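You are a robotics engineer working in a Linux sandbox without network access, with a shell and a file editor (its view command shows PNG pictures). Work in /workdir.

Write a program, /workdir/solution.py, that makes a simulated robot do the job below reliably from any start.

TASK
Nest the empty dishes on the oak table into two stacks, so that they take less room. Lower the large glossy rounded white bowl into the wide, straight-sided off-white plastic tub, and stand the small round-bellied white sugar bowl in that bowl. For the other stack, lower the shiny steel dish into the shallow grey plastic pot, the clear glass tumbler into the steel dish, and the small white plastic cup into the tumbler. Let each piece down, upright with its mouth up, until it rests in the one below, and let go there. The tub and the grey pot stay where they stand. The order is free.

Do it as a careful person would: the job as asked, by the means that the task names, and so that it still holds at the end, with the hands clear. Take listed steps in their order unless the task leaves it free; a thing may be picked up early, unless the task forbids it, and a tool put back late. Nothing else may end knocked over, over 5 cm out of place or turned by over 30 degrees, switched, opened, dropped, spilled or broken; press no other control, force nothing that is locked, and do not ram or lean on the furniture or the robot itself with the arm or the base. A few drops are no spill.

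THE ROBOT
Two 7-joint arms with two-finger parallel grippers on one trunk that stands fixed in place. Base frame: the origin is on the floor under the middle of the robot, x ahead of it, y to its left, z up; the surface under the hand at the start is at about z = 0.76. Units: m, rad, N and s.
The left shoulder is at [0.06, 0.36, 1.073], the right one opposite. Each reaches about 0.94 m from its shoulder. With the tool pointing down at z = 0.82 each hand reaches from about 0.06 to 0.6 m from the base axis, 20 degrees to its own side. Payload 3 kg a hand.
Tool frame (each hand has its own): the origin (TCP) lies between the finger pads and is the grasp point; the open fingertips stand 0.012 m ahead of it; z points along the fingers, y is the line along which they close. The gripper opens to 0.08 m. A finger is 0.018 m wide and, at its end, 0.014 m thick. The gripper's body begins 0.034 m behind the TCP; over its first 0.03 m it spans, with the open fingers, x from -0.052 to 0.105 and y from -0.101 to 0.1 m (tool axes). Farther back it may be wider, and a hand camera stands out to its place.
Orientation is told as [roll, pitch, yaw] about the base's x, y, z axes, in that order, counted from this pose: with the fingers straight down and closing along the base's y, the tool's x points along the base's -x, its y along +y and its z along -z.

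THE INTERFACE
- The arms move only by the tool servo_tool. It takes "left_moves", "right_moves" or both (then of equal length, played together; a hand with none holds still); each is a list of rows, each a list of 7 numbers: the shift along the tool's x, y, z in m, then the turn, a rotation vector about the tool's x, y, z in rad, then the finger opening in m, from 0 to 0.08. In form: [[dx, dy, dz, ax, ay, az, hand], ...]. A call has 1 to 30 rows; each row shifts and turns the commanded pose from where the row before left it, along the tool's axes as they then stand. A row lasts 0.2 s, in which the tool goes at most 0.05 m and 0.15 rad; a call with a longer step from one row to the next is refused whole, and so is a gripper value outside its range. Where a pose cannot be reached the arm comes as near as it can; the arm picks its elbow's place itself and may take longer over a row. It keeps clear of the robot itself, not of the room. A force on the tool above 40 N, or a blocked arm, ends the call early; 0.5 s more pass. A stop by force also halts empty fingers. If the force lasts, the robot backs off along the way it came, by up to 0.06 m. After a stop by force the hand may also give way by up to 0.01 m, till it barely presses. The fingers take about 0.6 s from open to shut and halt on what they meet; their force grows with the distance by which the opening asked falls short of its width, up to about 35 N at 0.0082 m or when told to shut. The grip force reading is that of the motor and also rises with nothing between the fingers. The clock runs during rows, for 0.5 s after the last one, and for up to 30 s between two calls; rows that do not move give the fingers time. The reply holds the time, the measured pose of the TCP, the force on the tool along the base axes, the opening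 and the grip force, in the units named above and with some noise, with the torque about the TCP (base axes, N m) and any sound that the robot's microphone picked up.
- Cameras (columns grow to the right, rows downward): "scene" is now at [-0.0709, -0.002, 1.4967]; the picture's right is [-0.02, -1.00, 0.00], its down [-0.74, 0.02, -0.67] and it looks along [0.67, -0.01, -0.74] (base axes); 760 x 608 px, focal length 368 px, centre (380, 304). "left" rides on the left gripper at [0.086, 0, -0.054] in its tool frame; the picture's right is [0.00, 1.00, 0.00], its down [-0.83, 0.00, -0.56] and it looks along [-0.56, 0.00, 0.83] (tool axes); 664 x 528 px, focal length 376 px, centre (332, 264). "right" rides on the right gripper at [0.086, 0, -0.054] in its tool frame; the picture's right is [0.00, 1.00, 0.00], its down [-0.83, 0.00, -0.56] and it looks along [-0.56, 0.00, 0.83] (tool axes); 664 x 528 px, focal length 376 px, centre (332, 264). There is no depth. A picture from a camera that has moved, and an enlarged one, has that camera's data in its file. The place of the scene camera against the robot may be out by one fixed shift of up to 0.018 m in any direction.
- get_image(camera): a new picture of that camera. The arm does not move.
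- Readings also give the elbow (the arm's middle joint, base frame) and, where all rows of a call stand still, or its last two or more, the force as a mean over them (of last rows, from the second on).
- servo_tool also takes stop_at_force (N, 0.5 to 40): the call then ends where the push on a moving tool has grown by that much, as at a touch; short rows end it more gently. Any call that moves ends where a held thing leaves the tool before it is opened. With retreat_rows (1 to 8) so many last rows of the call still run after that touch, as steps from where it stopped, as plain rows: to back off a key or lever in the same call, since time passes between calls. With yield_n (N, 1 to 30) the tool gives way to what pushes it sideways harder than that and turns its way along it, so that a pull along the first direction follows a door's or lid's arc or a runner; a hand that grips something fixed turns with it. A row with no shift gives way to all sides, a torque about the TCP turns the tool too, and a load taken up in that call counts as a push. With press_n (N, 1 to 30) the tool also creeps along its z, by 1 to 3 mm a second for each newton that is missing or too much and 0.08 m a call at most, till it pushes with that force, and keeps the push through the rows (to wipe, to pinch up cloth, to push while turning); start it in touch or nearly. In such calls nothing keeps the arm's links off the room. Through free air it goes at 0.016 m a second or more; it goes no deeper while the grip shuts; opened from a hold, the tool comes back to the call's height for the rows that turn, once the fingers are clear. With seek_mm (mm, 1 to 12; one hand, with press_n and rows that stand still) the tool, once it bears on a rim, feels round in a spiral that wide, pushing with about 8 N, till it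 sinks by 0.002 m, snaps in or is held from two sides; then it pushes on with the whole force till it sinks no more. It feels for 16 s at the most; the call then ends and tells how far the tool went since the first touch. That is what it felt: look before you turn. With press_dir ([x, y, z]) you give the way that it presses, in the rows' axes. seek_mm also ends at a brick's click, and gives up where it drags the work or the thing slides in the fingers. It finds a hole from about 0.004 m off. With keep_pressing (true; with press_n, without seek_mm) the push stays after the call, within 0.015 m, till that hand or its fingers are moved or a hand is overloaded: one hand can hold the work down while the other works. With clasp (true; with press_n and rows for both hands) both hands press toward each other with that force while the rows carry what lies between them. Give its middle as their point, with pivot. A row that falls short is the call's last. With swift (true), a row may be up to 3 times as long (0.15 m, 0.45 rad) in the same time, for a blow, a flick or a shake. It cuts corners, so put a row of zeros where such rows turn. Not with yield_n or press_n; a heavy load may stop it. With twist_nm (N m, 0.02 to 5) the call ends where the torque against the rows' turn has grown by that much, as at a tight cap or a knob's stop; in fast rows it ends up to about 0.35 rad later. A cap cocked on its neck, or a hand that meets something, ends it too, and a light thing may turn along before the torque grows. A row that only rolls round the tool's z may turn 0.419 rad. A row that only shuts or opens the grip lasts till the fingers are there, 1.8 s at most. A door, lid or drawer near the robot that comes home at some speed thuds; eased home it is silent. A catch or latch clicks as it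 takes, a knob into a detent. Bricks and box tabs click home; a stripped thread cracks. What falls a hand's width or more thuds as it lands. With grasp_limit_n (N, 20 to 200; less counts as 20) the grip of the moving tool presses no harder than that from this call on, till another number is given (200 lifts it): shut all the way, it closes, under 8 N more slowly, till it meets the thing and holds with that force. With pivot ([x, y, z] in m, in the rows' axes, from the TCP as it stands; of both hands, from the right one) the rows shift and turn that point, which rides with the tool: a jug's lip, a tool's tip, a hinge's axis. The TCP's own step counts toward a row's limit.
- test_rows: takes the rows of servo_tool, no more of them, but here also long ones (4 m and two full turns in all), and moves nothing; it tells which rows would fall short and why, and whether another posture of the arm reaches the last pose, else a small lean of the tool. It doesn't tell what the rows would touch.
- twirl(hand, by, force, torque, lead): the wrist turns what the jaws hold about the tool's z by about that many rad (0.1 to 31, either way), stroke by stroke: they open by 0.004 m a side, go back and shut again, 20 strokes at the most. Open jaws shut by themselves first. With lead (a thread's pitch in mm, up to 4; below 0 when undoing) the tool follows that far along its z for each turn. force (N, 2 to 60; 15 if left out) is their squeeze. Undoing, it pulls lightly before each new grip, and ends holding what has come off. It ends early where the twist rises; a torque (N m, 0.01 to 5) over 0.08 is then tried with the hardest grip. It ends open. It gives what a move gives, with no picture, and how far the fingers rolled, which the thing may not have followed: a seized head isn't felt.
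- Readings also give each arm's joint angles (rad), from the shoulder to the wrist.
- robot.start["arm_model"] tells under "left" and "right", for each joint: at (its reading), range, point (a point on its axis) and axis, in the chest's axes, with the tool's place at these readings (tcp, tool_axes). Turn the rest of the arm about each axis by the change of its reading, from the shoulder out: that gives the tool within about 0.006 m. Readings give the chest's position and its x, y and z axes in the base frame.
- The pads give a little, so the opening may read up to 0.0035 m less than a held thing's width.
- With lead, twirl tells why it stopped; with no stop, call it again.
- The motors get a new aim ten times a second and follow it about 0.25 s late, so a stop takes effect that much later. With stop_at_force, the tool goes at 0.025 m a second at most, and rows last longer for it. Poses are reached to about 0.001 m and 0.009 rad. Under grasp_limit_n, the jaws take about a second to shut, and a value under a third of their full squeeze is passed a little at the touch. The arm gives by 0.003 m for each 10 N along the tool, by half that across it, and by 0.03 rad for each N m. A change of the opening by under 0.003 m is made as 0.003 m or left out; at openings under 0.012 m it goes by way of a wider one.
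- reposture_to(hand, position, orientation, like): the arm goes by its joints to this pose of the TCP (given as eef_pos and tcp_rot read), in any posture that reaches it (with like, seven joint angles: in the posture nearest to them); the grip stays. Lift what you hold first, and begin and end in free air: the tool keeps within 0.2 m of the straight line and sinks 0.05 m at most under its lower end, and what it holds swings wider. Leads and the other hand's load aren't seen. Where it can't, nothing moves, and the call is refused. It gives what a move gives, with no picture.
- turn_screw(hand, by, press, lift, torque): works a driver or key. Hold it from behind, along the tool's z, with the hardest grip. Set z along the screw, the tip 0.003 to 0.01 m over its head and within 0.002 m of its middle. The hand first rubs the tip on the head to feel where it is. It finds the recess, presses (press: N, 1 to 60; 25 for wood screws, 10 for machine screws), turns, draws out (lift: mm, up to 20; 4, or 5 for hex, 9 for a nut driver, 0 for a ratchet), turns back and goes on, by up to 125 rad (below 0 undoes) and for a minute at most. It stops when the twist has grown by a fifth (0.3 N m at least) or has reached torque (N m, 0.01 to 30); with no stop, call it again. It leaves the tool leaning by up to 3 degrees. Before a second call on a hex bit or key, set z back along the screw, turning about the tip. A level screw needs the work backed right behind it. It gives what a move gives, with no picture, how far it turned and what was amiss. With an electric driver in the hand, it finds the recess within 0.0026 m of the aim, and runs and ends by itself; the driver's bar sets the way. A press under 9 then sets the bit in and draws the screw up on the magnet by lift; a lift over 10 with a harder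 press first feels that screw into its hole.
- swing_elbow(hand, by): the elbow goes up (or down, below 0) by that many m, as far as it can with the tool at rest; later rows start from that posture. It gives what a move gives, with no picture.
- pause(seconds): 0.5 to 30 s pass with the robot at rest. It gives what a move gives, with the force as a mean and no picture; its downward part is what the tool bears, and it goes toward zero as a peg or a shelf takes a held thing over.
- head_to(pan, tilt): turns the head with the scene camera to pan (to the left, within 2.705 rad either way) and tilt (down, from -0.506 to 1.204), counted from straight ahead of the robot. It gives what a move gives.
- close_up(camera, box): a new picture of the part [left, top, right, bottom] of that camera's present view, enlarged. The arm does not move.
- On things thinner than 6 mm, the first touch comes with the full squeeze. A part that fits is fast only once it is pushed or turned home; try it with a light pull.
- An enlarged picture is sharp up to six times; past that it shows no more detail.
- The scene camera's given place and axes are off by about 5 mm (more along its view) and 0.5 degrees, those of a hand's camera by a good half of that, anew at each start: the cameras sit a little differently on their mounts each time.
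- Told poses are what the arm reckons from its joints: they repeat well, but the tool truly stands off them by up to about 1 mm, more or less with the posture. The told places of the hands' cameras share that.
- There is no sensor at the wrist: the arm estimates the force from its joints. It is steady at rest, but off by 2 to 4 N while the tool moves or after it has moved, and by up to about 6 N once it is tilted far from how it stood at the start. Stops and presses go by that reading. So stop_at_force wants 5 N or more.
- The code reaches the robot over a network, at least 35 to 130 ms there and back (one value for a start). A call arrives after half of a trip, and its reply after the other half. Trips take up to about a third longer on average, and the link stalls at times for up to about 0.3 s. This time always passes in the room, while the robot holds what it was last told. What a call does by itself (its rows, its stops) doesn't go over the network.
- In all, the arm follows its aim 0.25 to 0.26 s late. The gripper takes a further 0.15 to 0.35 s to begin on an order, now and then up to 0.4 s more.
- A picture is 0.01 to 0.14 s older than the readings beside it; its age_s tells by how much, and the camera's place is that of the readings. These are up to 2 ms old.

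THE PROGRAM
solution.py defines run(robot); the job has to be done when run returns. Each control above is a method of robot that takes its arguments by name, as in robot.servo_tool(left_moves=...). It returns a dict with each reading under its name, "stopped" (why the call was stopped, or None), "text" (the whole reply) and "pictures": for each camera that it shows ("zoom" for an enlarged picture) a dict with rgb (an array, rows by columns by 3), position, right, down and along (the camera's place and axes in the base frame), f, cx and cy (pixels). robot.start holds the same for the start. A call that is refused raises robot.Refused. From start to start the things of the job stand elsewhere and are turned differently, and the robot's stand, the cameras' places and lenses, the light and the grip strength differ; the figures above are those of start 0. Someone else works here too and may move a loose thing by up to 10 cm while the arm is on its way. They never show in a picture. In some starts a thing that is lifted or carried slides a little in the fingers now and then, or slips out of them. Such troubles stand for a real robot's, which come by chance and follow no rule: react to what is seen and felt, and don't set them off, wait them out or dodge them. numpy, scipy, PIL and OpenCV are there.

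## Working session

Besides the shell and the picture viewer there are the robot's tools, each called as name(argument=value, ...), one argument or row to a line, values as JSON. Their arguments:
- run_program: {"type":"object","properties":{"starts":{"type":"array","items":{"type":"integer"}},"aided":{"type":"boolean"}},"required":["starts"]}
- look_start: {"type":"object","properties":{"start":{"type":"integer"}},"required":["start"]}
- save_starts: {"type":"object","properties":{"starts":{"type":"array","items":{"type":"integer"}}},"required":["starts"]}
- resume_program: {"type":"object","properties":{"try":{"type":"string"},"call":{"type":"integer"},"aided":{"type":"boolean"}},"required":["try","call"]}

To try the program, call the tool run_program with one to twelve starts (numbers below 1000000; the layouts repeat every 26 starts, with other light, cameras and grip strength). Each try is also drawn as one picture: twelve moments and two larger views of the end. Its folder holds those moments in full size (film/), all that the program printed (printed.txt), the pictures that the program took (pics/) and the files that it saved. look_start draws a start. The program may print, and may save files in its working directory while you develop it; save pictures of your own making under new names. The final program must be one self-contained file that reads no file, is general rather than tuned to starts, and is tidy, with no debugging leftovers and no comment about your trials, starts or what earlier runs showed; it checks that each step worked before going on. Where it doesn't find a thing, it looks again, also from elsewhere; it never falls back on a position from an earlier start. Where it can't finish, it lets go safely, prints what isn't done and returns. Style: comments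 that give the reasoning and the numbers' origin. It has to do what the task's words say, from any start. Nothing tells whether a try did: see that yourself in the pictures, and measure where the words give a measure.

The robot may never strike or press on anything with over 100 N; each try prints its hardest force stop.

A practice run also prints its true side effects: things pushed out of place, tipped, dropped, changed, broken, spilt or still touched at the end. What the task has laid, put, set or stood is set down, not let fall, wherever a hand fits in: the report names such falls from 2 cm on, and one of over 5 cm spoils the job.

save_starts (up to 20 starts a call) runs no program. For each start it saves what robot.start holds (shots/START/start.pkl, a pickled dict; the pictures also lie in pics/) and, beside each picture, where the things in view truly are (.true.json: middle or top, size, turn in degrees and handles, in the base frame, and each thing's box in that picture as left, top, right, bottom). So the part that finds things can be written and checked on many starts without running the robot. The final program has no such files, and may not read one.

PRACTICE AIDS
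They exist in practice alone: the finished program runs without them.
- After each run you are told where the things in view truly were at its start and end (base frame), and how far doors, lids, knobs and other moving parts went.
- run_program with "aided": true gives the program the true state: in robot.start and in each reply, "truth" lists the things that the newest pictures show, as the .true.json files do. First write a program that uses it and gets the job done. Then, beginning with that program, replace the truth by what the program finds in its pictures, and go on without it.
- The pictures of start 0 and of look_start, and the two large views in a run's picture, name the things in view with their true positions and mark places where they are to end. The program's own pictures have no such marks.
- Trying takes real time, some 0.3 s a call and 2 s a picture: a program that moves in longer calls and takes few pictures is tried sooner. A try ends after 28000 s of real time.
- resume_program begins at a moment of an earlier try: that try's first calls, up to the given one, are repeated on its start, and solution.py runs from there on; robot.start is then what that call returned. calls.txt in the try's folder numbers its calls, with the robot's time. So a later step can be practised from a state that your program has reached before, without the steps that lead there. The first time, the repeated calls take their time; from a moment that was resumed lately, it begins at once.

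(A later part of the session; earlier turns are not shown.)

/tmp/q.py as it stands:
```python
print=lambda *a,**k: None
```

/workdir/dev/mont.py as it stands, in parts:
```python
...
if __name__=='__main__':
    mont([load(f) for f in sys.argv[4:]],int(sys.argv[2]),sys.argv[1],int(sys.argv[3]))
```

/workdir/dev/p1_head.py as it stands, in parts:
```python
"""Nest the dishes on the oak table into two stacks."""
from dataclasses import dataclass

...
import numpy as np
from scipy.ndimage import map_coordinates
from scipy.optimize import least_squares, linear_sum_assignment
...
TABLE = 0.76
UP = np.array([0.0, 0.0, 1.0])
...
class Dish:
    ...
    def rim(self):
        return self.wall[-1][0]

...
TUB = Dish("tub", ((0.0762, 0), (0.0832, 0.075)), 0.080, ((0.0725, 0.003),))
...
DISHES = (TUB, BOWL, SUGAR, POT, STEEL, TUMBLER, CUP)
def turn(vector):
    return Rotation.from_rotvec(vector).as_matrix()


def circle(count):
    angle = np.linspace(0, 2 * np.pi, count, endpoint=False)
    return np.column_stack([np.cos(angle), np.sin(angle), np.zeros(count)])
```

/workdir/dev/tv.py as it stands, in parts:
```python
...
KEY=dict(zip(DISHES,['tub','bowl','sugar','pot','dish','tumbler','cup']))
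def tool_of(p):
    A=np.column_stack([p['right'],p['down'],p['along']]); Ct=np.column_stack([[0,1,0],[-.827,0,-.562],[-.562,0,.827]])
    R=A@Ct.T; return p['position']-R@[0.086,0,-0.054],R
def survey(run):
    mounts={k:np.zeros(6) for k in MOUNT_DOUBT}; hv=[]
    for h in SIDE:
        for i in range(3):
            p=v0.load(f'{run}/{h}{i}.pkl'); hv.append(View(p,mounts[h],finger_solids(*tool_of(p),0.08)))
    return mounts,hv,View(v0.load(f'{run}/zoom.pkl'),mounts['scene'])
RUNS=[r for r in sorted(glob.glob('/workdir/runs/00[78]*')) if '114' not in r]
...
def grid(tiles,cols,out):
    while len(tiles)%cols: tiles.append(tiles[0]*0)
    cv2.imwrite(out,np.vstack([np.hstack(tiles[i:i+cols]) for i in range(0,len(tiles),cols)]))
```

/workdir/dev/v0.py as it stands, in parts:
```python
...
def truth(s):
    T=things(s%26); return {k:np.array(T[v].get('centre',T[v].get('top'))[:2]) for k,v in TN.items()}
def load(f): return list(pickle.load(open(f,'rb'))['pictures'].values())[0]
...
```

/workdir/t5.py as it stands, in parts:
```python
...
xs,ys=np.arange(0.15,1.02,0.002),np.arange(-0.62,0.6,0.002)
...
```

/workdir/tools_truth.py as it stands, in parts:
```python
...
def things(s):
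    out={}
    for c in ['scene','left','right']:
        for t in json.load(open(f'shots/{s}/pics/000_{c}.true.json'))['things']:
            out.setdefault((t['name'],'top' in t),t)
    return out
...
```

View /workdir/pics/a.png

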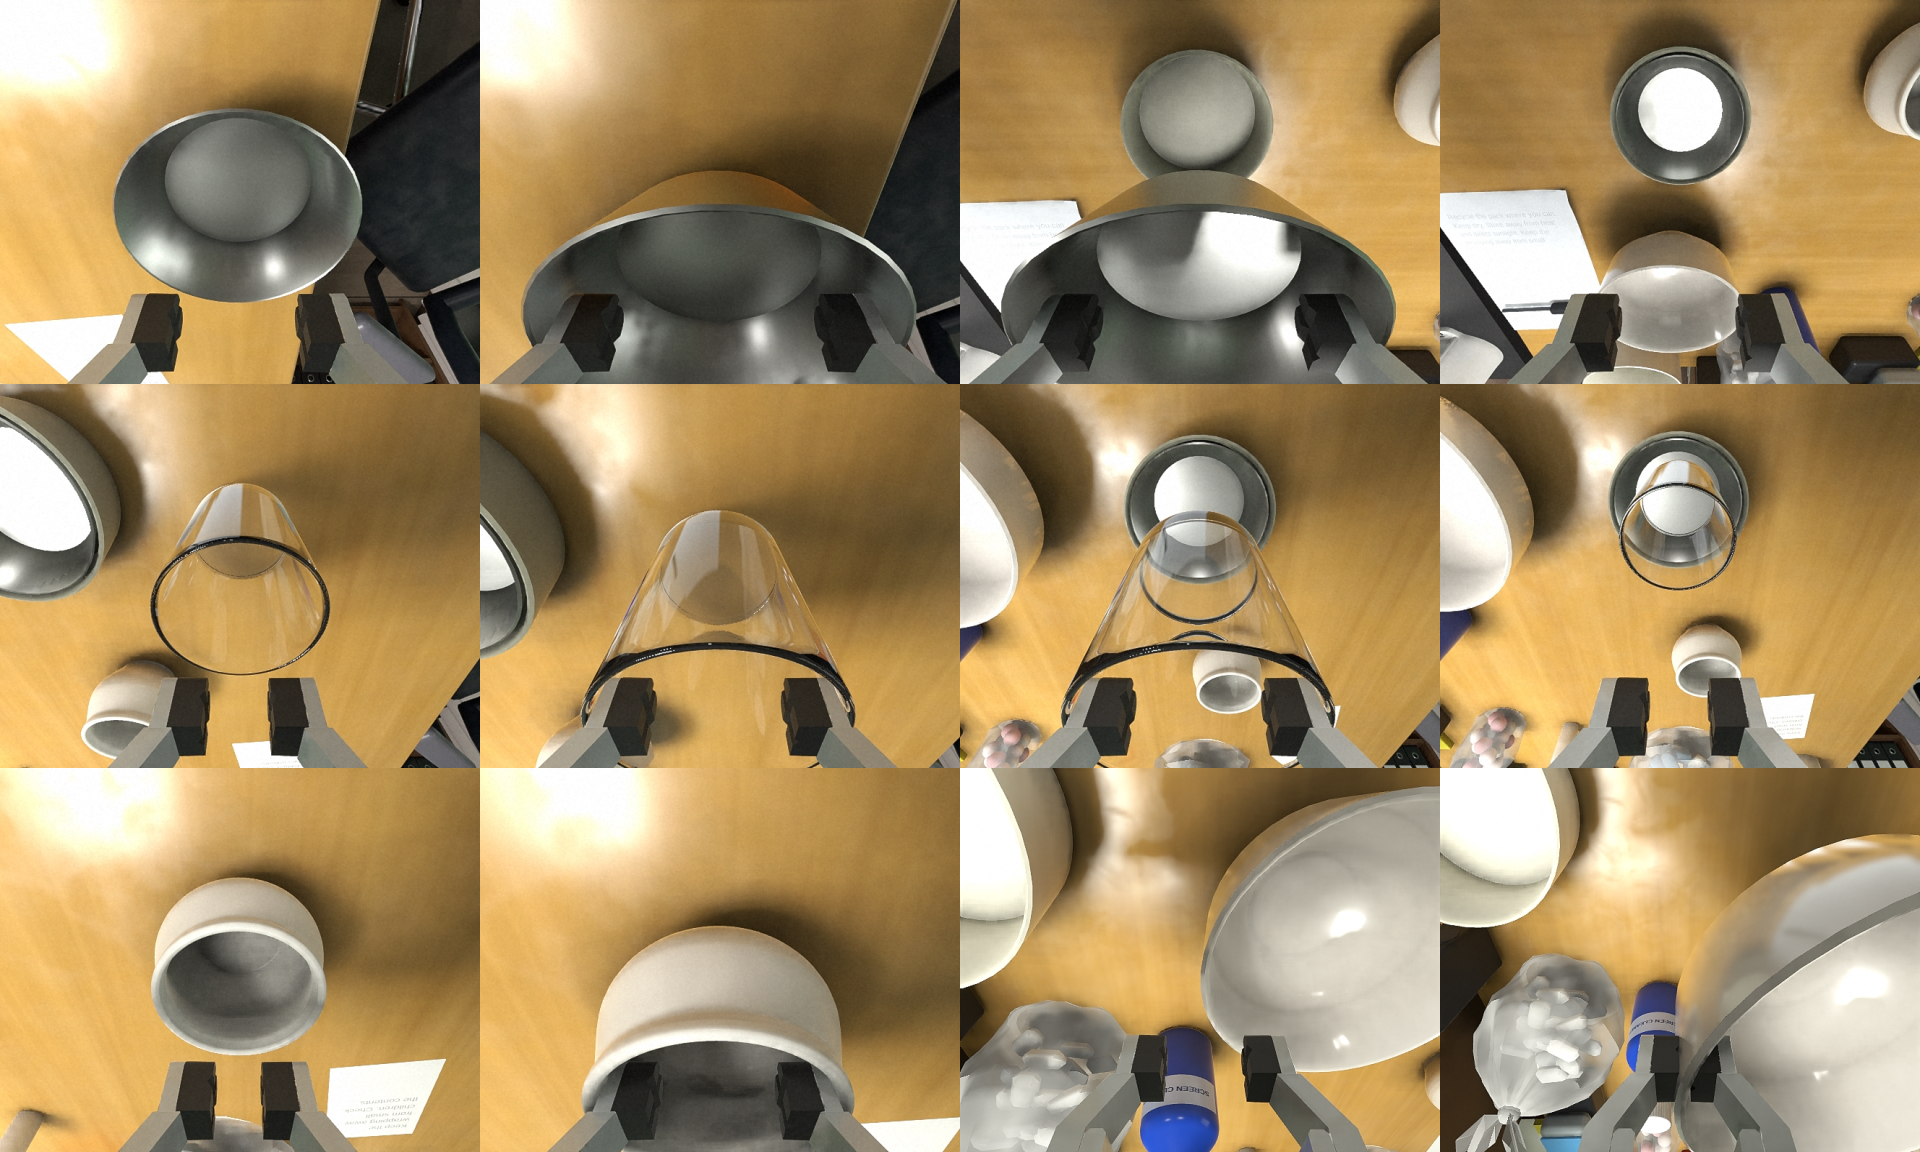

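```bash
cd /workdir; cat > dev/p2_vision.py <<'E'
# ---------------------------------------------------------------- seeing
# A dish's pose is [x, y, z, tilt about x, tilt about y] of the middle of its rim.

def standing(dish, xy, foot=TABLE):
    return np.array([xy[0], xy[1], foot + dish.height, 0.0, 0.0])


def lean_of(pose):
    pose = np.asarray(pose)
    return turn(np.concatenate([pose[..., 3:], np.zeros_like(pose[..., :1])], -1))


def body_of(dish, pose, grown=0.0):
    """Points on the dish's outer wall."""
    rings = [(radius + grown) * circle(24) + (height - dish.height) * UP for radius, height in dish.wall]
    return pose[:3] + np.vstack(rings) @ lean_of(pose).T


def tones(rgb):
    """Brightness and warmth, both in steps of about a grey level. Warmth tells oak from dishes, also in shadow."""
    red, green, blue = np.moveaxis(rgb.astype(np.float32), -1, 0)
    return np.dstack([80 * np.log((red + green + blue) / 3 + 30), 150 * (red - blue) / (red + blue + 40)])


def edge_field(image):
    """Edges as doubled-angle vectors, so that light-on-dark and dark-on-light count alike.

    Each is scaled by the strongest edge nearby, so a crisp edge reads near 1 in any light. Grain (under
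    2 levels a pixel) reads near 0, and so does a shadow's edge, which is as steep blurred as it is sharp.
    """
    def slopes(blur):
        smooth = cv2.GaussianBlur(image, (0, 0), blur)
        gx, gy = (cv2.Sobel(smooth, cv2.CV_32F, *order, scale=1 / 8) for order in ((1, 0), (0, 1)))
        return (gx * gx).sum(-1), (gy * gy).sum(-1), (gx * gy).sum(-1)

    xx, yy, xy = slopes(0.7)
    scale = cv2.dilate(xx + yy, np.ones((3, 3))) + 3 * sum(slopes(4)[:2]) + 2.0 ** 2
    return np.dstack([(xx - yy) / scale, 2 * xy / scale])


def sample(image, pixels):
    """Bilinear values of an image at pixels of any shape; zero outside it."""
    flat = np.clip(pixels, -5, 5000).reshape(-1, pixels.shape[-2], 2).astype(np.float32)
    return cv2.remap(image, flat, None, cv2.INTER_LINEAR).reshape(pixels.shape[:-1] + image.shape[2:])


class View:
    """One picture. `mount` is the camera's correction (shift, turn; in its own axes), shared by all its pictures."""

    def __init__(self, picture, mount, hidden=(), scale=1.0):
        self.mount = mount
        self.told_place = np.array(picture["position"], float)
        self.told_axes = Rotation.from_matrix(np.column_stack(
            [picture["right"], picture["down"], picture["along"]])).as_matrix()
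        self.focal = picture["f"] * scale
        self.centre = np.array([picture["cx"], picture["cy"]]) * scale - 0.5      # pixel i has its middle at i + 0.5
        self.rgb = cv2.resize(picture["rgb"], None, fx=scale, fy=scale, interpolation=cv2.INTER_AREA)
        self.tones = tones(self.rgb)
        self.edges = edge_field(self.tones)
        self.seen = cv2.erode(1 - self.cover(hidden), np.ones((7, 7)), borderValue=0)
        self.fields = {}

    def without(self, solids):
        """The same picture with the parts left out that these convex point sets cover."""
        view = copy(self)
        view.seen, view.fields = self.seen * (1 - self.cover(solids)), {}
        return view

    def cover(self, solids):
        mask = np.zeros(self.tones.shape[:2], np.float32)
        for points in solids:
            cv2.fillConvexPoly(mask, cv2.convexHull(np.clip(self.project(points), -5000, 5000).round().astype(np.int32)), 1)
        return mask

    def field(self, blur):
        if blur not in self.fields:
            self.fields[blur] = cv2.GaussianBlur(self.edges * self.seen[..., None], (0, 0), blur)
        return self.fields[blur]

    def frame(self, mount=None):
        mount = self.mount if mount is None else mount
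        return self.told_place + self.told_axes @ mount[:3], self.told_axes @ turn(mount[3:])

    def project(self, points, mount=None):
        place, axes = self.frame(mount)
        local = (points - place) @ axes
        return local[..., :2] / np.maximum(local[..., 2:], 0.005) * self.focal + self.centre

    def shown(self, dish, pose):
        """The share of a dish's rim that lies in the picture and isn't hidden."""
        return sample(self.seen, self.project(pose[:3] + dish.rim * circle(48) @ lean_of(pose).T)).mean()

    def outline(self, dish, pose, body):
        """The dish's edges as this camera sees them: points and tangents in the plane of its rim."""
        around = circle(72)
        along = np.cross(UP, around)
        eye = (self.frame()[0] - pose[:3]) @ lean_of(pose)
        eye[2] = max(eye[2], 0.02)

        def cast(radius, height):
            """Seen from the eye, a circle lower down covers a smaller one in the rim's plane."""
            shrink = eye[2] / (eye[2] + dish.height - height)
            return (1 - shrink) * eye * [1, 1, 0] + shrink * radius * around

        points, tangents = [around * dish.rim], [along]
        for radius, height in dish.rings:
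            ring = cast(radius, height)
            in_sight = np.linalg.norm(ring, axis=1) < dish.mouth + 1e-4
            points.append(ring[in_sight])
            tangents.append(along[in_sight])
        if body:
            rings = np.array([cast(*ring) for ring in dish.wall])
            hull = rings[(rings * around).sum(-1).argmax(0), np.arange(len(around))]
            hull = np.vstack([hull, hull[:1]])
            way = np.r_[0, np.linalg.norm(np.diff(hull, axis=0), axis=1).cumsum()]
            even = np.arange(0, way[-1], 2 * np.pi * dish.rim / len(around))
            hull = np.column_stack([np.interp(even, way, column) for column in hull.T])
            chord = np.roll(hull, -1, 0) - np.roll(hull, 1, 0)
            apart = np.linalg.norm(hull, axis=1) > dish.rim + 0.003
            points.append(hull[apart])
            tangents.append((chord / np.linalg.norm(chord, axis=1)[:, None])[apart])
        return np.vstack(points), np.vstack(tangents)

    def trace(self, dish, poses, body):
        """The edge points in the picture for each pose, and the way across the edge at each for the first pose."""
        points, tangents = self.outline(dish, poses[0], body)
        leans = lean_of(poses).transpose(0, 2, 1)
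        pixels = self.project(poses[:, None, :3] + points @ leans)
        way = self.project(poses[0, :3] + (points + 1e-3 * tangents) @ leans[0]) - pixels[0]
        return pixels, np.arctan2(way[:, 0], -way[:, 1])

    def agreement(self, dish, poses, body, blur=0.6):
        """For each pose and edge point: how well the picture has an edge there that runs the same way."""
        pixels, across = self.trace(dish, poses, body)
        field = sample(self.field(blur), pixels)
        return field[..., 0] * np.cos(2 * across) + field[..., 1] * np.sin(2 * across), sample(self.seen, pixels[0])

    def slopes(self, dish, pose, body):
        """By how many pixels each visible edge point moves across its edge, per unit of each number of the pose."""
        pixels, across = self.trace(dish, pose + 1e-4 * np.eye(6, 5, -1), body)
        moved = (pixels[1:] - pixels[0]) / 1e-4
        return (moved[..., 0] * np.cos(across) + moved[..., 1] * np.sin(across))[:, sample(self.seen, pixels[0]) > 0.5]

    def rim_map(self, dish, height, xs, ys):
        """Evidence for the dish's rim around each (x, y) of a grid at that height, and the share of it in view."""
        step = xs[1] - xs[0]
        pad = int(dish.rim / step) + 4
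        grow = np.arange(-pad, pad + 1) * step
        gx, gy = np.meshgrid(np.r_[xs[0] + grow[:pad], xs, xs[-1] + grow[-pad:]],
                             np.r_[ys[0] + grow[:pad], ys, ys[-1] + grow[-pad:]])
        pixels = self.project(np.dstack([gx, gy, np.full_like(gx, height)]))
        seen = cv2.erode(sample(self.seen, pixels), np.ones((3, 3)))
        field = edge_field(sample(cv2.GaussianBlur(self.tones, (0, 0), 0.8), pixels)) * seen[..., None]
        kx, ky = np.meshgrid(grow, grow)
        ring = np.exp(-0.5 * ((np.hypot(kx, ky) - dish.rim) / 0.0025) ** 2)
        ring /= ring.sum()
        angle = 2 * np.arctan2(ky, kx)
        evidence = (cv2.filter2D(field[..., 0], -1, ring * np.cos(angle))
                    + cv2.filter2D(field[..., 1], -1, ring * np.sin(angle)))
        return evidence[pad:-pad, pad:-pad], cv2.filter2D(seen, -1, ring)[pad:-pad, pad:-pad]


def fit(views, dish, guess, doubt, body=True):
    """The pose near `guess` whose edges fit the pictures best; `doubt` is how far each number may be off.

    A shrinking random search, on blurred edges first, as edges give no slope from afar. Its steps are shaped
    to move the edges by a given number of pixels, so it also follows ways that the pictures barely tell apart.
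    """
    random = np.random.default_rng(0)
    doubt = np.maximum(doubt, 1e-7)
    slopes = np.hstack([view.slopes(dish, guess, body) for view in views]) * doubt[:, None]
    stiffness = slopes @ slopes.T / max(slopes.shape[1], 1)
    pose = guess
    for stage, (pixels, blur) in enumerate(((20, 2.5), (5, 2.5), (2.5, 1.3), (1.5, 1.3), (1, 0.6), (0.6, 0.6),
                                            (0.4, 0.6), (0.25, 0.6), (0.15, 0.6))):
        shape = np.linalg.cholesky(np.linalg.inv(stiffness / pixels ** 2 + np.eye(5)))
        poses = pose + random.standard_normal((200 if stage else 1200, 5)) @ shape.T * doubt
        poses[0] = pose
        score = sum(view.agreement(dish, poses, body, blur)[0].sum(1) for view in views)
        score -= 0.5 * (((poses - guess) / doubt) ** 2).sum(1)
        pose = poses[np.argsort(score)[-(1 + stage):]].mean(0)
    return pose


def support(views, dish, pose, body=True):
    """How well the pictures bear out the dish's visible edges: about 0.5 for the dish, under 0.3 for other things."""
    found = seen = 0.0
    for view in views:
        agreement, visible = view.agreement(dish, pose[None], body)
        found, seen = found + agreement.sum(), seen + visible.sum()
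    return found / max(seen, 40.0)


def rim_peaks(views, dish, height, xs, ys, count):
    """The likeliest places of the dish's rim on a grid, best first."""
    evidence, shown = np.sum([view.rim_map(dish, height, xs, ys) for view in views], axis=0)
    score = evidence / (shown + 0.4)      # a glimpse of a rim counts less than a full view
    gx, gy = np.meshgrid(xs, ys)
    peaks = []
    for _ in range(count):
        best = np.unravel_index(score.argmax(), score.shape)
        peaks.append(np.array([gx[best], gy[best], height, 0.0, 0.0]))
        score[np.hypot(gx - gx[best], gy - gy[best]) < 0.02] = -1
    return peaks


def grid_about(xy, reach):
    steps = np.arange(-reach, reach + 1e-6, 0.002)
    return xy[0] + steps, xy[1] + steps


def sightings(views, dish, pose, slack):
    """The dish fitted in each view by itself, so that a camera's own error doesn't count against it."""
    found = []
    for view in views:
        shown = view.shown(dish, pose)
        if shown > 0.5:
            own = fit([view], dish, pose, [slack, slack, slack, 0, 0])
            found.append((view, own, support([view], dish, own), shown))
    return found


def calibrate(mounts, seen):
    """Corrects the cameras' mounts so that all sightings agree; returns the dishes' places that go with it.

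    `seen` maps each dish to its first guess and its sightings. The rims' heights are known, and the hands
    look from several sides, so a camera's offset shows as a disagreement that turns with the hand.
    """
    names = list(mounts)
    doubt = np.array([MOUNT_DOUBT[name] for name in names])

    def errors(values):
        trial = dict(zip(names, values[:doubt.size].reshape(doubt.shape) * doubt))
        rows = [values[:doubt.size]]
        for (guess, found), shift in zip(seen.values(), values[doubt.size:].reshape(-1, 2)):
            middle = guess[:3] + np.r_[shift * 0.001, 0]
            for view, own, *_ in found:
                name = next(name for name in names if mounts[name] is view.mount)
                rows.append((view.project(middle, trial[name]) - view.project(own[:3])) / 0.5)   # fits hold to 0.5 px
        return np.concatenate(rows)

    first = np.r_[(np.array([mounts[name] for name in names]) / doubt).ravel(), np.zeros(2 * len(seen))]
    values = least_squares(errors, first, loss="soft_l1", f_scale=1.5).x
    for name, mount in zip(names, values[:doubt.size].reshape(doubt.shape) * doubt):
        mounts[name][:] = mount
    return {dish: guess + np.r_[shift * 0.001, 0, 0, 0]
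            for (dish, (guess, _)), shift in zip(seen.items(), values[doubt.size:].reshape(-1, 2))}


# How far each camera may be off (shift along its right, down and view; turn about them), from the robot's data.
MOUNT_DOUBT = {"scene": [0.011, 0.011, 0.014, 0.009, 0.009, 0.009],
               "left": [0.003, 0.003, 0.005, 0.005, 0.005, 0.005],
               "right": [0.003, 0.003, 0.005, 0.005, 0.005, 0.005]}


def finger_solids(place, axes, opening):
    """Both fingers as convex point sets: 0.014 m thick at the pad, cranked 0.013 m outward towards the palm."""
    section = ((0, 0.012), (0.014, 0.012), (0, -0.006), (0.027, -0.026), (0.027, -0.04), (0.008, -0.04))
    return [place + np.array([[x, side * (opening / 2 + y), z] for y, z in section for x in (-0.012, 0.012)]) @ axes.T
            for side in (-1, 1)]


E
sed -i 's/^from dataclasses import dataclass/from copy import copy\nfrom dataclasses import dataclass/' dev/p1_head.py
python t5.py; grep -n "grip\|truth" runs/006_start3/printed.txt | cut -c1-220 | head -20; python -c "
import pickle;d=pickle.load(open('runs/006_start3/tumbler_over.pkl','rb'));print(d['truth'] if isinstance(d['truth'],list) else d['truth'].keys())" | cut -c1-900
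```

```text
104 tub:[tub 0.41/2, bow 0.21/4, - 0.15/4] bow:[bow 0.52/4, tub 0.20/2, - 0.10/2] sug:[sug 0.46/4, tum 0.25/2, - 0.24/2] pot:[pot 0.43/6, dis 0.20/2, tub 0.11/2] dis:[dis 0.41/3, pot 0.21/6, sug 0.16/5] tum:[tum 0.43/2, cup 0.13/1, - 0.14/2] cup:[- 0.21/3, tum 0.17/2, cup 0.29/1]
    err [1.1 1.2 1.2 1.1 0.5 1.2 1. ] [1.2 1.  1.1 0.7 0.5 0.9 0.7] t 6.0 1.0 {'scene': [-3, 13, 11, 3, -4, 1], 'left': [-3, 0, 5, 3, 5, -2], 'right': [-1, -2, -3, -2, 6, -6]}
111 tub:[tub 0.43/1, bow 0.28/4, - 0.21/2] bow:[bow 0.51/4, tub 0.19/1, - 0.13/2] sug:[sug 0.50/5, cup 0.25/3, tum 0.21/2] pot:[pot 0.43/6, - 0.14/3, dis 0.20/5] dis:[dis 0.47/5, pot 0.23/6, sug 0.18/5] tum:[tum 0.40/2, - 0.28/5, cup 0.17/3] cup:[cup 0.42/3, - 0.21/3, tum 0.18/2]
    err [1.7 0.8 1.5 1.1 1.3 1.8 1.6] [1.6 0.8 1.6 1.1 1.2 1.7 1.7] t 6.2 1.2 {'scene': [6, 4, 10, -4, 1, 2], 'left': [0, 4, -1, 1, 2, -1], 'right': [1, 0, -9, 4, -1, -8]}
112 tub:[tub 0.37/1, bow 0.23/6, - 0.14/1] bow:[bow 0.53/6, tub 0.18/1, - 0.16/1] sug:[sug 0.47/5, tum 0.25/2, - 0.21/3] pot:[pot 0.45/5, dis 0.20/3, - 0.40/5] dis:[dis 0.38/3, pot 0.22/5, sug 0.17/5] tum:[tum 0.43/2, - 0.12/3, - 0.27/5] cup:[cup 0.38/4, - 0.22/3, tum 0.17/2]
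    err [1.4 0.6 0.6 0.5 0.3 0.4 0.5] [1.4 0.5 0.6 0.5 0.4 0.5 0.3] t 6.2 1.3 {'scene': [1, 6, 12, -5, -5, -5], 'left': [-1, 3, 3, 4, -2, 0], 'right': [-3, 1, 0, 1, -4, 0]}
121 tub:[tub 0.43/1, bow 0.27/5, - 0.38/2] bow:[bow 0.54/5, tub 0.23/1, - 0.16/2] sug:[sug 0.48/3, - 0.12/1, - 0.23/4] pot:[pot 0.39/2, sug 0.17/3, dis 0.21/4] dis:[dis 0.47/4, pot 0.22/2, sug 0.19/4] tum:[tum 0.36/3, - 0.09/1, - 0.26/3] cup:[cup 0.43/6, - 0.21/3, - 0.28/3]
    err [1.1 0.8 1.3 1.8 1.7 2.1 1.6] [1.  1.  1.5 1.7 1.7 2.1 1.6] t 6.0 1.1 {'scene': [-4, -4, 8, -16, 3, -4], 'left': [-1, 2, -2, 5, 6, -4], 'right': [0, -2, 2, -7, 3, 3]}
124 tub:[tub 0.41/1, bow 0.27/4, - 0.20/2] bow:[bow 0.53/4, tub 0.19/1, - 0.11/2] sug:[sug 0.49/5, - 0.10/1, - 0.14/3] pot:[pot 0.46/6, dis 0.22/4, - 0.30/6] dis:[pot 0.22/6, dis 0.49/4, sug 0.18/5] tum:[tum 0.44/4, - 0.11/1, - 0.28/5] cup:[- 0.23/3, cup 0.38/3, tum 0.18/4]
    err [1.4 0.7 0.6 0.2 1.  0.7 0.3] [1.4 0.8 0.6 0.3 0.7 0.7 0.2] t 6.3 1.2 {'scene': [-2, 1, 9, 2, -7, 2], 'left': [-1, 1, 7, -3, -2, 2], 'right': [0, -2, -7, -1, 4, 3]}
125 tub:[tub 0.38/1, bow 0.23/5, - 0.14/1] bow:[bow 0.54/5, tub 0.18/1, - 0.17/1] sug:[sug 0.43/2, - 0.21/3, cup 0.24/2] pot:[pot 0.45/6, dis 0.22/6, - 0.31/6] dis:[pot 0.21/6, dis 0.43/6, - 0.20/6] tum:[tum 0.35/2, - 0.23/2, - 0.19/2] cup:[cup 0.39/2, - 0.22/3, - 0.26/2]
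    err [1.6 1.  0.8 1.  0.9 0.8 1. ] [1.6 0.9 0.8 1.  0.9 0.7 0.9] t 6.0 1.1 {'scene': [7, 5, 6, -8, 2, -2], 'left': [-1, -3, 0, 5, 0, 2], 'right': [-2, 2, -1, 2, -6, 2]}
126 tub:[tub 0.42/2, bow 0.26/5, - 0.32/2] bow:[bow 0.54/5, tub 0.17/2, - 0.00/0] sug:[sug 0.46/5, - 0.15/2, cup 0.22/2] pot:[pot 0.46/5, dis 0.20/3, tub 0.12/2] dis:[dis 0.39/3, pot 0.24/5, sug 0.18/5] tum:[tum 0.43/4, - 0.15/2, cup 0.14/2] cup:[cup 0.37/2, - 0.22/6, tum 0.19/4]
    err [0.5 0.1 0.2 0.3 0.4 0.1 0.2] [0.4 0.2 0.3 0.3 0.3 0.1 0.2] t 6.0 1.1 {'scene': [4, 7, 5, 3, -2, 3], 'left': [-1, 1, -2, 5, 0, 5], 'right': [0, 0, 2, -3, 1, 3]}
128 tub:[tub 0.42/1, bow 0.25/4, - 0.08/1] bow:[bow 0.50/4, - 0.20/1, - 0.08/1] sug:[sug 0.49/3, - 0.11/1, - 0.18/3] pot:[pot 0.47/6, tub 0.13/1, dis 0.21/4] dis:[dis 0.46/4, pot 0.23/6, sug 0.19/4] tum:[tum 0.36/2, - 0.09/1, - 0.25/2] cup:[cup 0.43/4, - 0.23/3, - 0.30/2]
    err [2.2 0.9 1.1 0.7 1.7 2.6 1.5] [2.2 1.  1.1 0.7 1.8 2.6 1.5] t 5.9 1.3 {'scene': [-2, 8, 10, 0, -2, -8], 'left': [1, 0, 2, -3, -1, -4], 'right': [0, 3, -4, -3, 3, -3]}
4:left grip 0.08 pos [0.7153, 0.4727, 0.7917] [0.0, 0.0, -0.002] F [1.9, 1.7, 0.1] M [0.02, 0.21, -0.04] op 0.068 0.0 t 11.1 []
5:left grip 0.08 pos [0.7153, 0.4727, 0.7917] [0.0, 0.0, -0.002] F [1.5, 1.3, 0.0] M [0.05, 0.17, -0.02] op 0.068 0.0 t 12.2 []
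16:left grip 0.04 pos [0.5097, 0.1516, 0.7959] [0.0, -0.002, -1.578] F [1.7, 1.1, 1.9] M [-0.12, 0.25, 0.26] op 0.0403 0.1 t 33.2 []
22:left grip 0.055 pos [0.5376, 0.2886, 0.8483] [0.005, -0.004, -0.002] F [1.3, -1.0, -0.5] M [0.45, 0.04, 0.05] op 0.0442 0.0 t 47.2 []
23:left grip 0.055 pos [0.5376, 0.2886, 0.8483] [0.005, -0.004, -0.002] F [1.1, -0.7, -0.1] M [0.46, 0.04, 0.06] op 0.0442 0.1 t 48.3 []
34:left grip 0.02 pos [0.5094, 0.1519, 0.8566] [0.002, -0.002, -0.005] F [0.7, 0.4, 1.1] M [0.18, 0.2, 0.2] op 0.0205 0.0 t 66.8 []
40:left grip 0.045 pos [0.2774, 0.2972, 0.9744] [0.001, 0.012, 0.004] F [-0.1, 0.5, 0.6] M [0.09, 0.0, -0.07] op 0.0455 0.0 t 74.0 []
41:left grip 0.045 pos [0.2774, 0.2972, 0.9745] [0.001, 0.012, 0.004] F [-0.4, 0.4, 0.7] M [0.1, -0.02, -0.08] op 0.0455 0.2 t 75.1 []
52:left grip 0.015 pos [0.5083, 0.1524, 0.8722] [-0.001, -0.005, 0.004] F [0.2, -0.7, 1.1] M [0.31, 0.25, 0.07] op 0.0155 0.0 t 92.9 []
58:left grip 0.048 pos [0.7073, 0.1868, 0.8211] [0.0, -0.004, 0.0] F [1.7, -0.9, 1.1] M [0.18, 0.43, 0.02] op 0.04 0.1 t 107.0 []
59:left grip 0.048 pos [0.7073, 0.1869, 0.8211] [0.0, -0.004, 0.0] F [1.6, -0.9, 0.9] M [0.19, 0.42, 0.02] op 0.04 0.1 t 108.2 []
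70:left grip 0.015 pos [0.6503, 0.3305, 0.8212] [0.0, 0.0, 0.0] F [0.3, 0.0, -0.5] M [0.07, 0.13, 0.15] op 0.015 0.0 t 127.3 []
[{'name': 'bowl', 'centre': [0.496, -0.05, 0.805], 'size': [0.168, 0.164, 0.09], 'yaw': 161.0, 'tilt': 0, 'foot_top_z': [0.76, 0.85]}, {'name': 'white tub', 'top': [0.429, -0.29, 0.763], 'size': [0.1, 0.1], 'yaw': -90.0}, {'name': 'sugar bowl', 'centre': [0.707, 0.187, 0.792], 'size': [0.089, 0.089, 0.065], 'yaw': -116.0, 'tilt': 0, 'foot_top_z': [0.76, 0.825]}, {'name': 'desk bowl', 'top': [0.496, -0.05, 0.764], 'size': [0.069, 0.069], 'yaw': 161.0}, {'name': 'coin dish', 'centre': [0.509, 0.151, 0.782], 'size': [0.11, 0.107, 0.036], 'yaw': 11.0, 'tilt': 0, 'foot_top_z': [0.764, 0.8]}, {'name': 'shelf lid', 'top': [0.509, 0.152, 0.764], 'size': [0.079, 0.079], 'yaw': -176.0}, {'name': 'tumbler', 'centre': [0.509, 0.151, 0.917], 'size': [0.08, 0.078, 0.092], 'yaw': -111.0, 'tilt': 0, 'foot_top_z': [0.871, 0.964]}, {'name': 'coin dish', 'top': [0.509, 0.151, 0.766], 'size': [0.06, 0.06], 
```

```bash
cd /workdir; cat > dev/p3_arm.py <<'E'
# ---------------------------------------------------------------- the arms
# A tool's pose is [x, y, z, roll, pitch, yaw], as the robot tells it. Turning the yaw alone keeps a held dish level.

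def axes_of(pose):
    angles = np.asarray(pose)[..., 3:]
    return (Rotation.from_euler("xyz", angles.reshape(-1, 3)).as_matrix() * [-1, 1, -1]).reshape(angles.shape + (3,))


def at_height(pose, z):
    pose = np.array(pose, float)
    pose[..., 2] = z
    return pose


def rows_along(poses, opening):
    """The servo's rows that lead from each pose to the next."""
    axes = axes_of(poses)
    shifts = np.einsum("nji,nj->ni", axes[:-1], np.diff(poses[:, :3], axis=0))
    turns = Rotation.from_matrix(axes[:-1].transpose(0, 2, 1) @ axes[1:]).as_rotvec()
    return np.column_stack([shifts, turns, np.full(len(shifts), opening)]).tolist()


class Arm:
    def __init__(self, robot, side):
        self.robot, self.side = robot, side
        model, chest = robot.start["arm_model"][side], np.array(robot.start["chest axes"])
        self.zero = np.array(model["at"])
        self.low, self.high = np.array(model["range"]).T
        self.points = np.array(model["point"]) @ chest + robot.start["chest position"]
        self.axes = np.array(model["axis"]) @ chest
        self.axes /= np.linalg.norm(self.axes, axis=1)[:, None]
        self.tcp = np.array(model["tcp"]) @ chest + robot.start["chest position"]
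        self.tool = Rotation.from_matrix((np.array(model["tool_axes"]) @ chest).T).as_matrix()
        self.asked = 0.08
        self.take(robot.start, 0.0)

    def take(self, reply, yaw):
        """Notes the readings, with the yaw counted on past half a turn so that it lies near `yaw`."""
        self.pose = np.r_[reply[self.side + "_eef_pos"], reply[self.side + "_tcp_rot"]]
        self.pose[5] += 2 * np.pi * np.round((yaw - self.pose[5]) / (2 * np.pi))
        self.joints = np.array(reply[self.side + "_joint angles"])
        self.opening = reply[self.side + "_opening"]

    def move(self, goal, pace=0.04, touch=None):
        """Goes straight to a pose at `pace` m a row, eased at both ends. With `touch` (N), tells if it met something."""
        gap = goal - self.pose
        count = int(np.ceil(max(np.linalg.norm(gap[:3]) / pace, np.abs(gap[3:]).sum() / 0.14, 0.1))) + 2
        steps = np.minimum(np.minimum(np.arange(1, count + 1), np.arange(count, 0, -1)), 3)
        poses = self.pose + np.outer(np.r_[0, steps.cumsum()] / steps.sum(), gap)
        guard = {"stop_at_force": touch} if touch else {}
        for first in range(0, count, 30):
            part = poses[first:first + 31]
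            reply = self.robot.servo_tool(**{self.side + "_moves": rows_along(part, self.asked)}, **guard)
            self.take(reply, part[:, 5].mean())
            if reply["stopped"]:
                if touch:
                    return True
                raise Setback(f"the {self.side} hand was stopped: {reply['stopped']}")
        miss = np.abs(self.pose - goal)
        if miss[:3].max() > 0.006 or miss[3:].max() > 0.05:      # poses are normally reached to 0.001 m and 0.009 rad
            raise Setback(f"the {self.side} hand fell short of its aim")
        return False

    def grip(self, opening):
        self.asked = opening
        self.take(self.robot.servo_tool(**{self.side + "_moves": [[0, 0, 0, 0, 0, 0, opening]]}), self.pose[5])

    def can_follow(self, poses):
        """The robot's own word on a path; it also knows where the arm would meet the trunk."""
        return "fall short" not in self.robot.test_rows(**{self.side + "_moves": rows_along(poses, self.asked)})["text"]

    def forward(self, joints):
        """For many postures at once: the tool's place and axes, and each joint's point and axis."""
        turned, shift = np.tile(np.eye(3), (len(joints), 1, 1)), 0.0
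        points, axes = [], []
        for point, axis, angles in zip(self.points, self.axes, (joints - self.zero).T):
            points.append(turned @ point + shift)
            axes.append(turned @ axis)
            cross = np.cross(np.eye(3), axis)
            turned = turned @ (np.eye(3) + np.multiply.outer(np.sin(angles), cross)
                               + np.multiply.outer(1 - np.cos(angles), cross @ cross))
            shift = points[-1] - turned @ point
        return turned @ self.tcp + shift, turned @ self.tool, np.stack(points, 1), np.stack(axes, 1)

    def rehearse(self, paths):
        """Follows many paths in thought, with the least joint motion, as the arm itself does.

        Returns how near each path takes a joint to its end (rad; below 0 if the tool falls behind), and the
        joints' points along it.
        """
        joints = np.tile(self.joints, (len(paths), 1))
        low = self.low.copy()
        low[3] = 0.6      # the elbow is straight at 0.47 rad, and the tool is hard to steer near there
        margin, skeleton = np.full(len(paths), np.inf), []
        for poses in paths.transpose(1, 0, 2):
            wanted = axes_of(poses)
            for _ in range(2):
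                place, axes, points, spins = self.forward(joints)
                error = np.hstack([poses[:, :3] - place,
                                   Rotation.from_matrix(wanted @ axes.transpose(0, 2, 1)).as_rotvec()])
                levers = np.concatenate([np.cross(spins, place[:, None] - points), spins], 2)
                weights = np.linalg.solve(levers.transpose(0, 2, 1) @ levers + 1e-4 * np.eye(6), error[..., None])
                joints = np.clip(joints + (levers @ weights)[..., 0], self.low, self.high)
            margin = np.minimum(margin, np.minimum(joints - low, self.high - joints).min(1))
            margin[np.linalg.norm(error[:, :3], axis=1) > 0.02] = -1
            skeleton.append(points)
        return margin, np.stack(skeleton, 1)


E
cat > dev/p4_table.py <<'E'
# ---------------------------------------------------------------- what stands on the table

CELL = 0.01
CORNER = np.array([0.1, -0.75, TABLE])      # the space that the hands can reach, in cells from this corner
CELLS = (110, 145, 40)


def bare_pixels(view):
    """Where a picture shows the oak top, and where it shows the oak, a sheet of paper or glare on them."""
    light, warmth = np.moveaxis(cv2.GaussianBlur(view.tones, (0, 0), 1), -1, 0)
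    oak = warmth > OAK_WARMTH
    bright = (light > np.median(light[oak]) + 15) if oak.any() else oak
    smooth = np.linalg.norm(view.edges, axis=-1) < 0.45
    wide = cv2.morphologyEx((bright & smooth).astype(np.uint8), cv2.MORPH_OPEN, np.ones((21, 21)))
    return oak, oak | (bright & (cv2.dilate(wide, np.ones((9, 9))) > 0))


OAK_WARMTH = 38      # the oak reads 45 to 65 in any light, the dishes up to 35 where they mirror it


class Table:
    """Where the dishes are, which of them are nested, and what else takes up room."""

    def __init__(self):
        self.poses = {}
        self.nested = set()
        self.clutter = None      # for each cell, the distance to the nearest other thing
        self.inland = None       # for each cell of the top, the distance to the end of the bare oak

    def map_clutter(self, views):
        """Carves the space over the table: a cell is free if any camera sees the bare top through it."""
        cells = CORNER + CELL * np.moveaxis(np.indices(CELLS[:2] + (19,)), 0, -1)      # no thing there is 0.18 m high
        free, other = np.zeros((2,) + cells.shape[:3], bool)
        votes = np.zeros(CELLS[:2])
        dishes = [body_of(dish, pose, 0.006) for dish, pose in self.poses.items()]
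        for view in views:
            pixels = view.project(cells)
            seen = sample(view.without(dishes).seen, pixels) > 0.9
            oak, bare = (sample(mask.astype(np.float32), pixels) > 0.9 for mask in bare_pixels(view))
            free |= seen & bare
            other |= seen & ~bare
            votes += (seen * (2 * oak - 1))[..., 0]
        oak = cv2.morphologyEx((votes > 0).astype(np.uint8), cv2.MORPH_OPEN, np.ones((3, 3)))
        outline = max(cv2.findContours(oak, cv2.RETR_EXTERNAL, cv2.CHAIN_APPROX_SIMPLE)[0], key=cv2.contourArea)
        top = cv2.fillConvexPoly(np.zeros_like(oak), cv2.convexHull(outline), 1)
        self.debug = oak, top
        self.inland = CELL * distance_transform_edt(top)
        solid = np.zeros(CELLS, bool)
        solid[..., :19] = np.cumprod(other & ~free, axis=2) * (self.inland > 0.02)[..., None]
        solid[..., 0] = False
        self.height = solid.sum(2)
        if TUB in self.poses:
            # The open carton stands off the table's right edge, behind the tub. It has the oak's colour, so it
            # isn't carved out; its flap comes to 0.12 m behind the tub's middle and rises to 1.07 m.
            x, y, z = np.round((np.r_[self.poses[TUB][:2] + [0.11, -0.02], 1.08] - CORNER) / CELL).astype(int)
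            solid[x:, :y, :z] = True
        self.clutter = CELL * (distance_transform_edt(~solid) - 0.5)

    def room(self, points, but=(), clutter=True):
        """How far each point is from the clutter and from the dishes, other than `but`."""
        gap = np.full(points.shape[:-1], 1.0)
        if clutter:
            gap = map_coordinates(self.clutter, np.moveaxis((points - CORNER) / CELL, -1, 0), order=1, mode="nearest")
        for dish, pose in self.poses.items():
            if dish not in but:
                out = np.hypot(points[..., 0] - pose[0], points[..., 1] - pose[1]) - dish.radius
                over = points[..., 2] - pose[2]
                gap = np.minimum(gap, np.where((out > 0) & (over > 0), np.hypot(out, over), np.maximum(out, over)))
        return gap


E
sed -i 's/^from scipy.ndimage import map_coordinates/from scipy.ndimage import distance_transform_edt, map_coordinates/' dev/p1_head.py
cat > t10.py <<'E'
exec(open('dev/tv.py').read()); exec(open('dev/p4_table.py').read())
M=pickle.load(open('pics/mounts.pkl','rb')); tiles=[]
for run,m in zip(RUNS,M):
    s=int(run.split('start')[1]); T=v0.truth(s); mounts,hv,sv=survey(run)
    for i,v in enumerate(hv+[sv]): v.mount[:]=m[i]
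    t=Table(); t.poses={d:standing(d,T[KEY[d]]) for d in DISHES}; t0=time.process_time(); t.map_clutter(hv+[sv]); print(time.process_time()-t0)
    im=cv2.applyColorMap((t.height*14).clip(0,255).astype(np.uint8),cv2.COLORMAP_TURBO); im[(t.debug[1]==0)]=(90,90,90); im[(t.clutter[...,25]<0)]=(200,200,200); im[(t.debug[0]==0)&(t.height==0)&(t.debug[1]>0)]=(70,70,0)
    im=cv2.resize(im,None,fx=4,fy=4,interpolation=0)
    for d,p in t.poses.items(): cv2.circle(im,(int((p[1]-CORNER[1])*400+2),int((p[0]-CORNER[0])*400+2)),int(d.radius*400),(255,255,255),1)
    tiles.append(im[::-1,::-1][:,60:-40])
grid(tiles,4,'pics/a.png')
E
python t10.py
```

```text
0.22164686300000003
0.19344033300000008
0.2041089760000001
0.19354784400000025
0.17836102699999978
0.17957635599999966
0.18812091600000036
0.18420199000000004
```

View /workdir/pics/a.png

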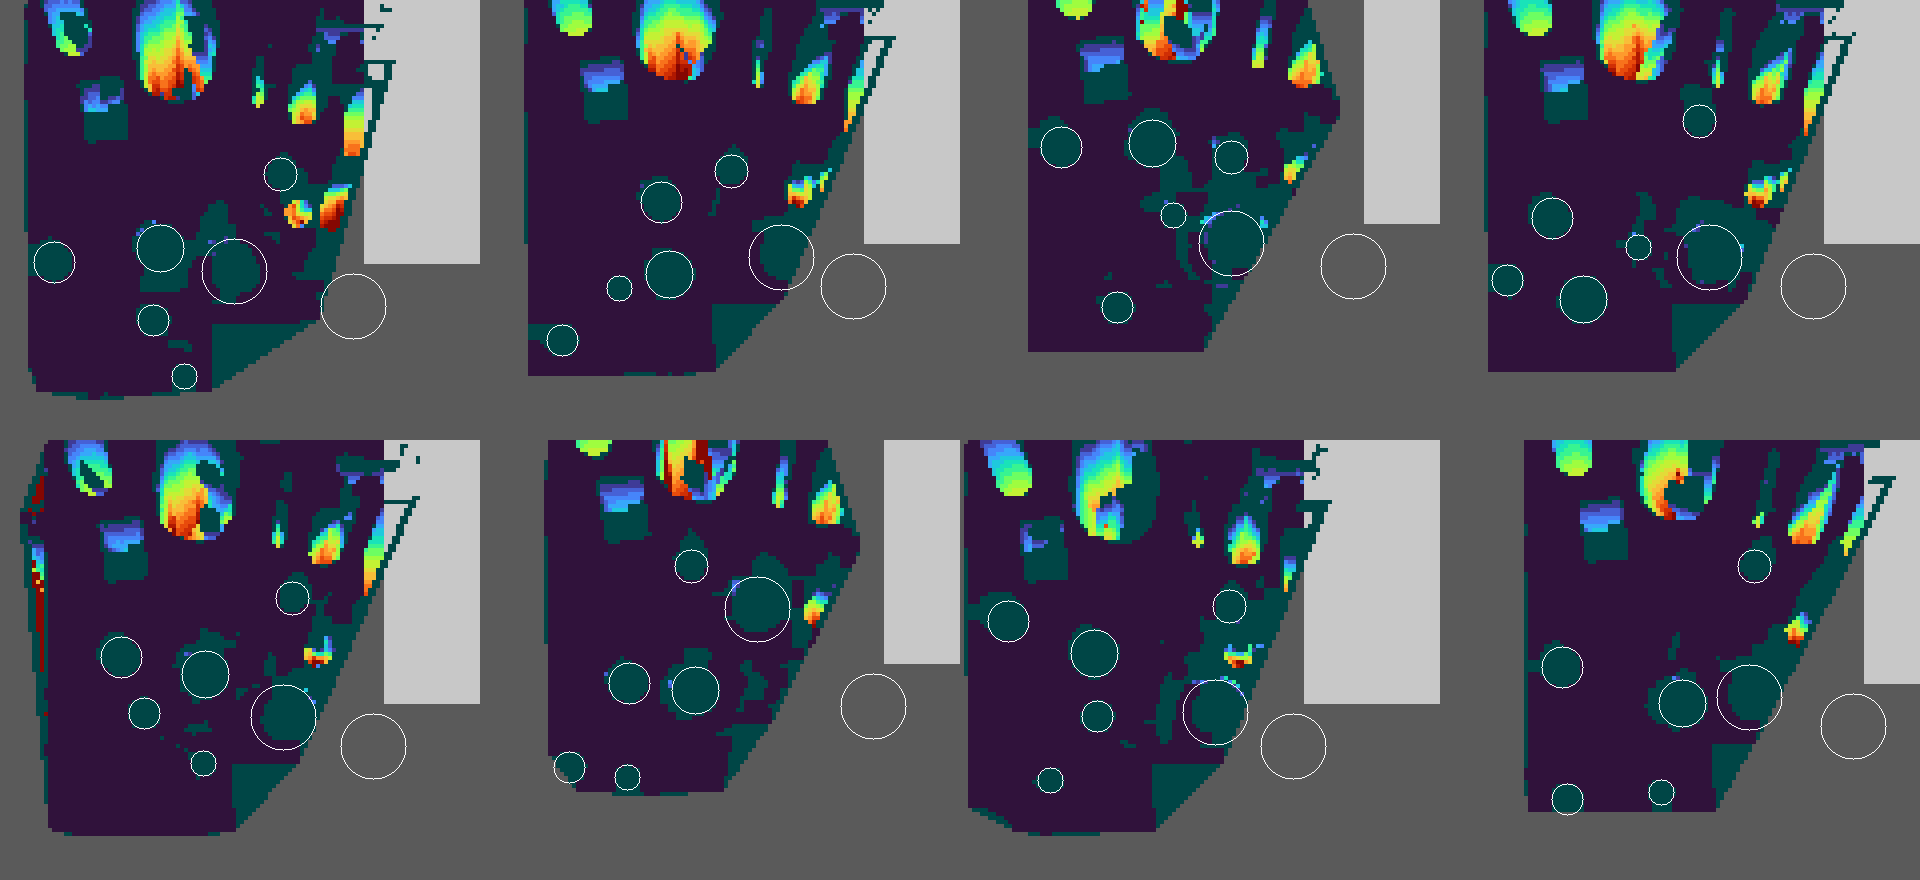

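```bash
cd /workdir; python - <<'E'
p=open('dev/p4_table.py').read()
a=p.index('def bare_pixels'); b=p.index('OAK_WARMTH = 38')
p=p[:a].rstrip('\n')+'\n'+p[b:]
a=p.index('    def map_clutter'); b=p.index('        if TUB in self.poses')
p=p[:a]+'''    def map_clutter(self, views):
        """Finds the other things by parallax, so that flat paper and the floor beyond the edge don't count.

        A cell is free if any camera sees oak through it, and taken if, for two cameras, it hides bare oak.
        """
        cells = CORNER + CELL * np.moveaxis(np.indices(CELLS[:2] + (18,)), 0, -1)      # the tallest thing is 0.16 m
        dishes = [body_of(dish, pose, 0.006) for dish, pose in self.poses.items()]
        oak, other = [], []
        for view in views:
            pixels = view.project(cells)
            seen = sample(view.without(dishes).seen, pixels) > 0.9
            warmth = sample(cv2.GaussianBlur(view.tones[..., 1], (0, 0), 1), pixels)
            oak.append(seen & (warmth > OAK_WARMTH))
            other.append(seen & (warmth <= OAK_WARMTH))
        lead = (np.sum(oak, axis=0) - np.sum(other, axis=0))[..., 0]
        self.inland = CELL * distance_transform_edt((lead >= 0) & np.any(oak, axis=0)[..., 0])
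        hidden = 0
        for view, covered in zip(views, other):
            eye = view.frame()[0]
            behind = eye + (cells - eye) * (eye[2] - TABLE) / (eye[2] - cells[..., 2:])
            hidden += covered & (map_coordinates(self.inland, np.moveaxis((behind - CORNER) / CELL, -1, 0)[:2], order=1) > CELL)
        taken = (hidden >= VOTES) & ~np.any(oak, axis=0)
        solid = np.zeros(CELLS, bool)
        solid[..., :18] = np.cumsum(taken[..., ::-1], axis=2)[..., ::-1] > 0
        self.height = solid.sum(2)
'''+p[b:]
open('dev/p4_table.py','w').write(p)
p=open('t10.py').read()
p=p.replace("im[(t.debug[1]==0)]=(90,90,90); im[(t.clutter[...,25]<0)]=(200,200,200); im[(t.debug[0]==0)&(t.height==0)&(t.debug[1]>0)]=(70,70,0)","im[(t.inland==0)&(t.height==0)]=(90,90,90); im[(t.clutter[...,25]<0)]=(200,200,200)")
p=p.replace("M=pickle","VOTES=int(sys.argv[1])\nM=pickle").replace("'pics/a.png'","sys.argv[2]").replace("print(time.process_time()-t0)","")
open('t10.py','w').write(p)
E
python t10.py 1 pics/b.png; python t10.py 2 pics/c.png; python -c "
import cv2,numpy as np
cv2.imwrite('pics/a.png',np.vstack([cv2.imread('pics/b.png'),cv2.imread('pics/c.png')]))"
```

```text
(no output)
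```

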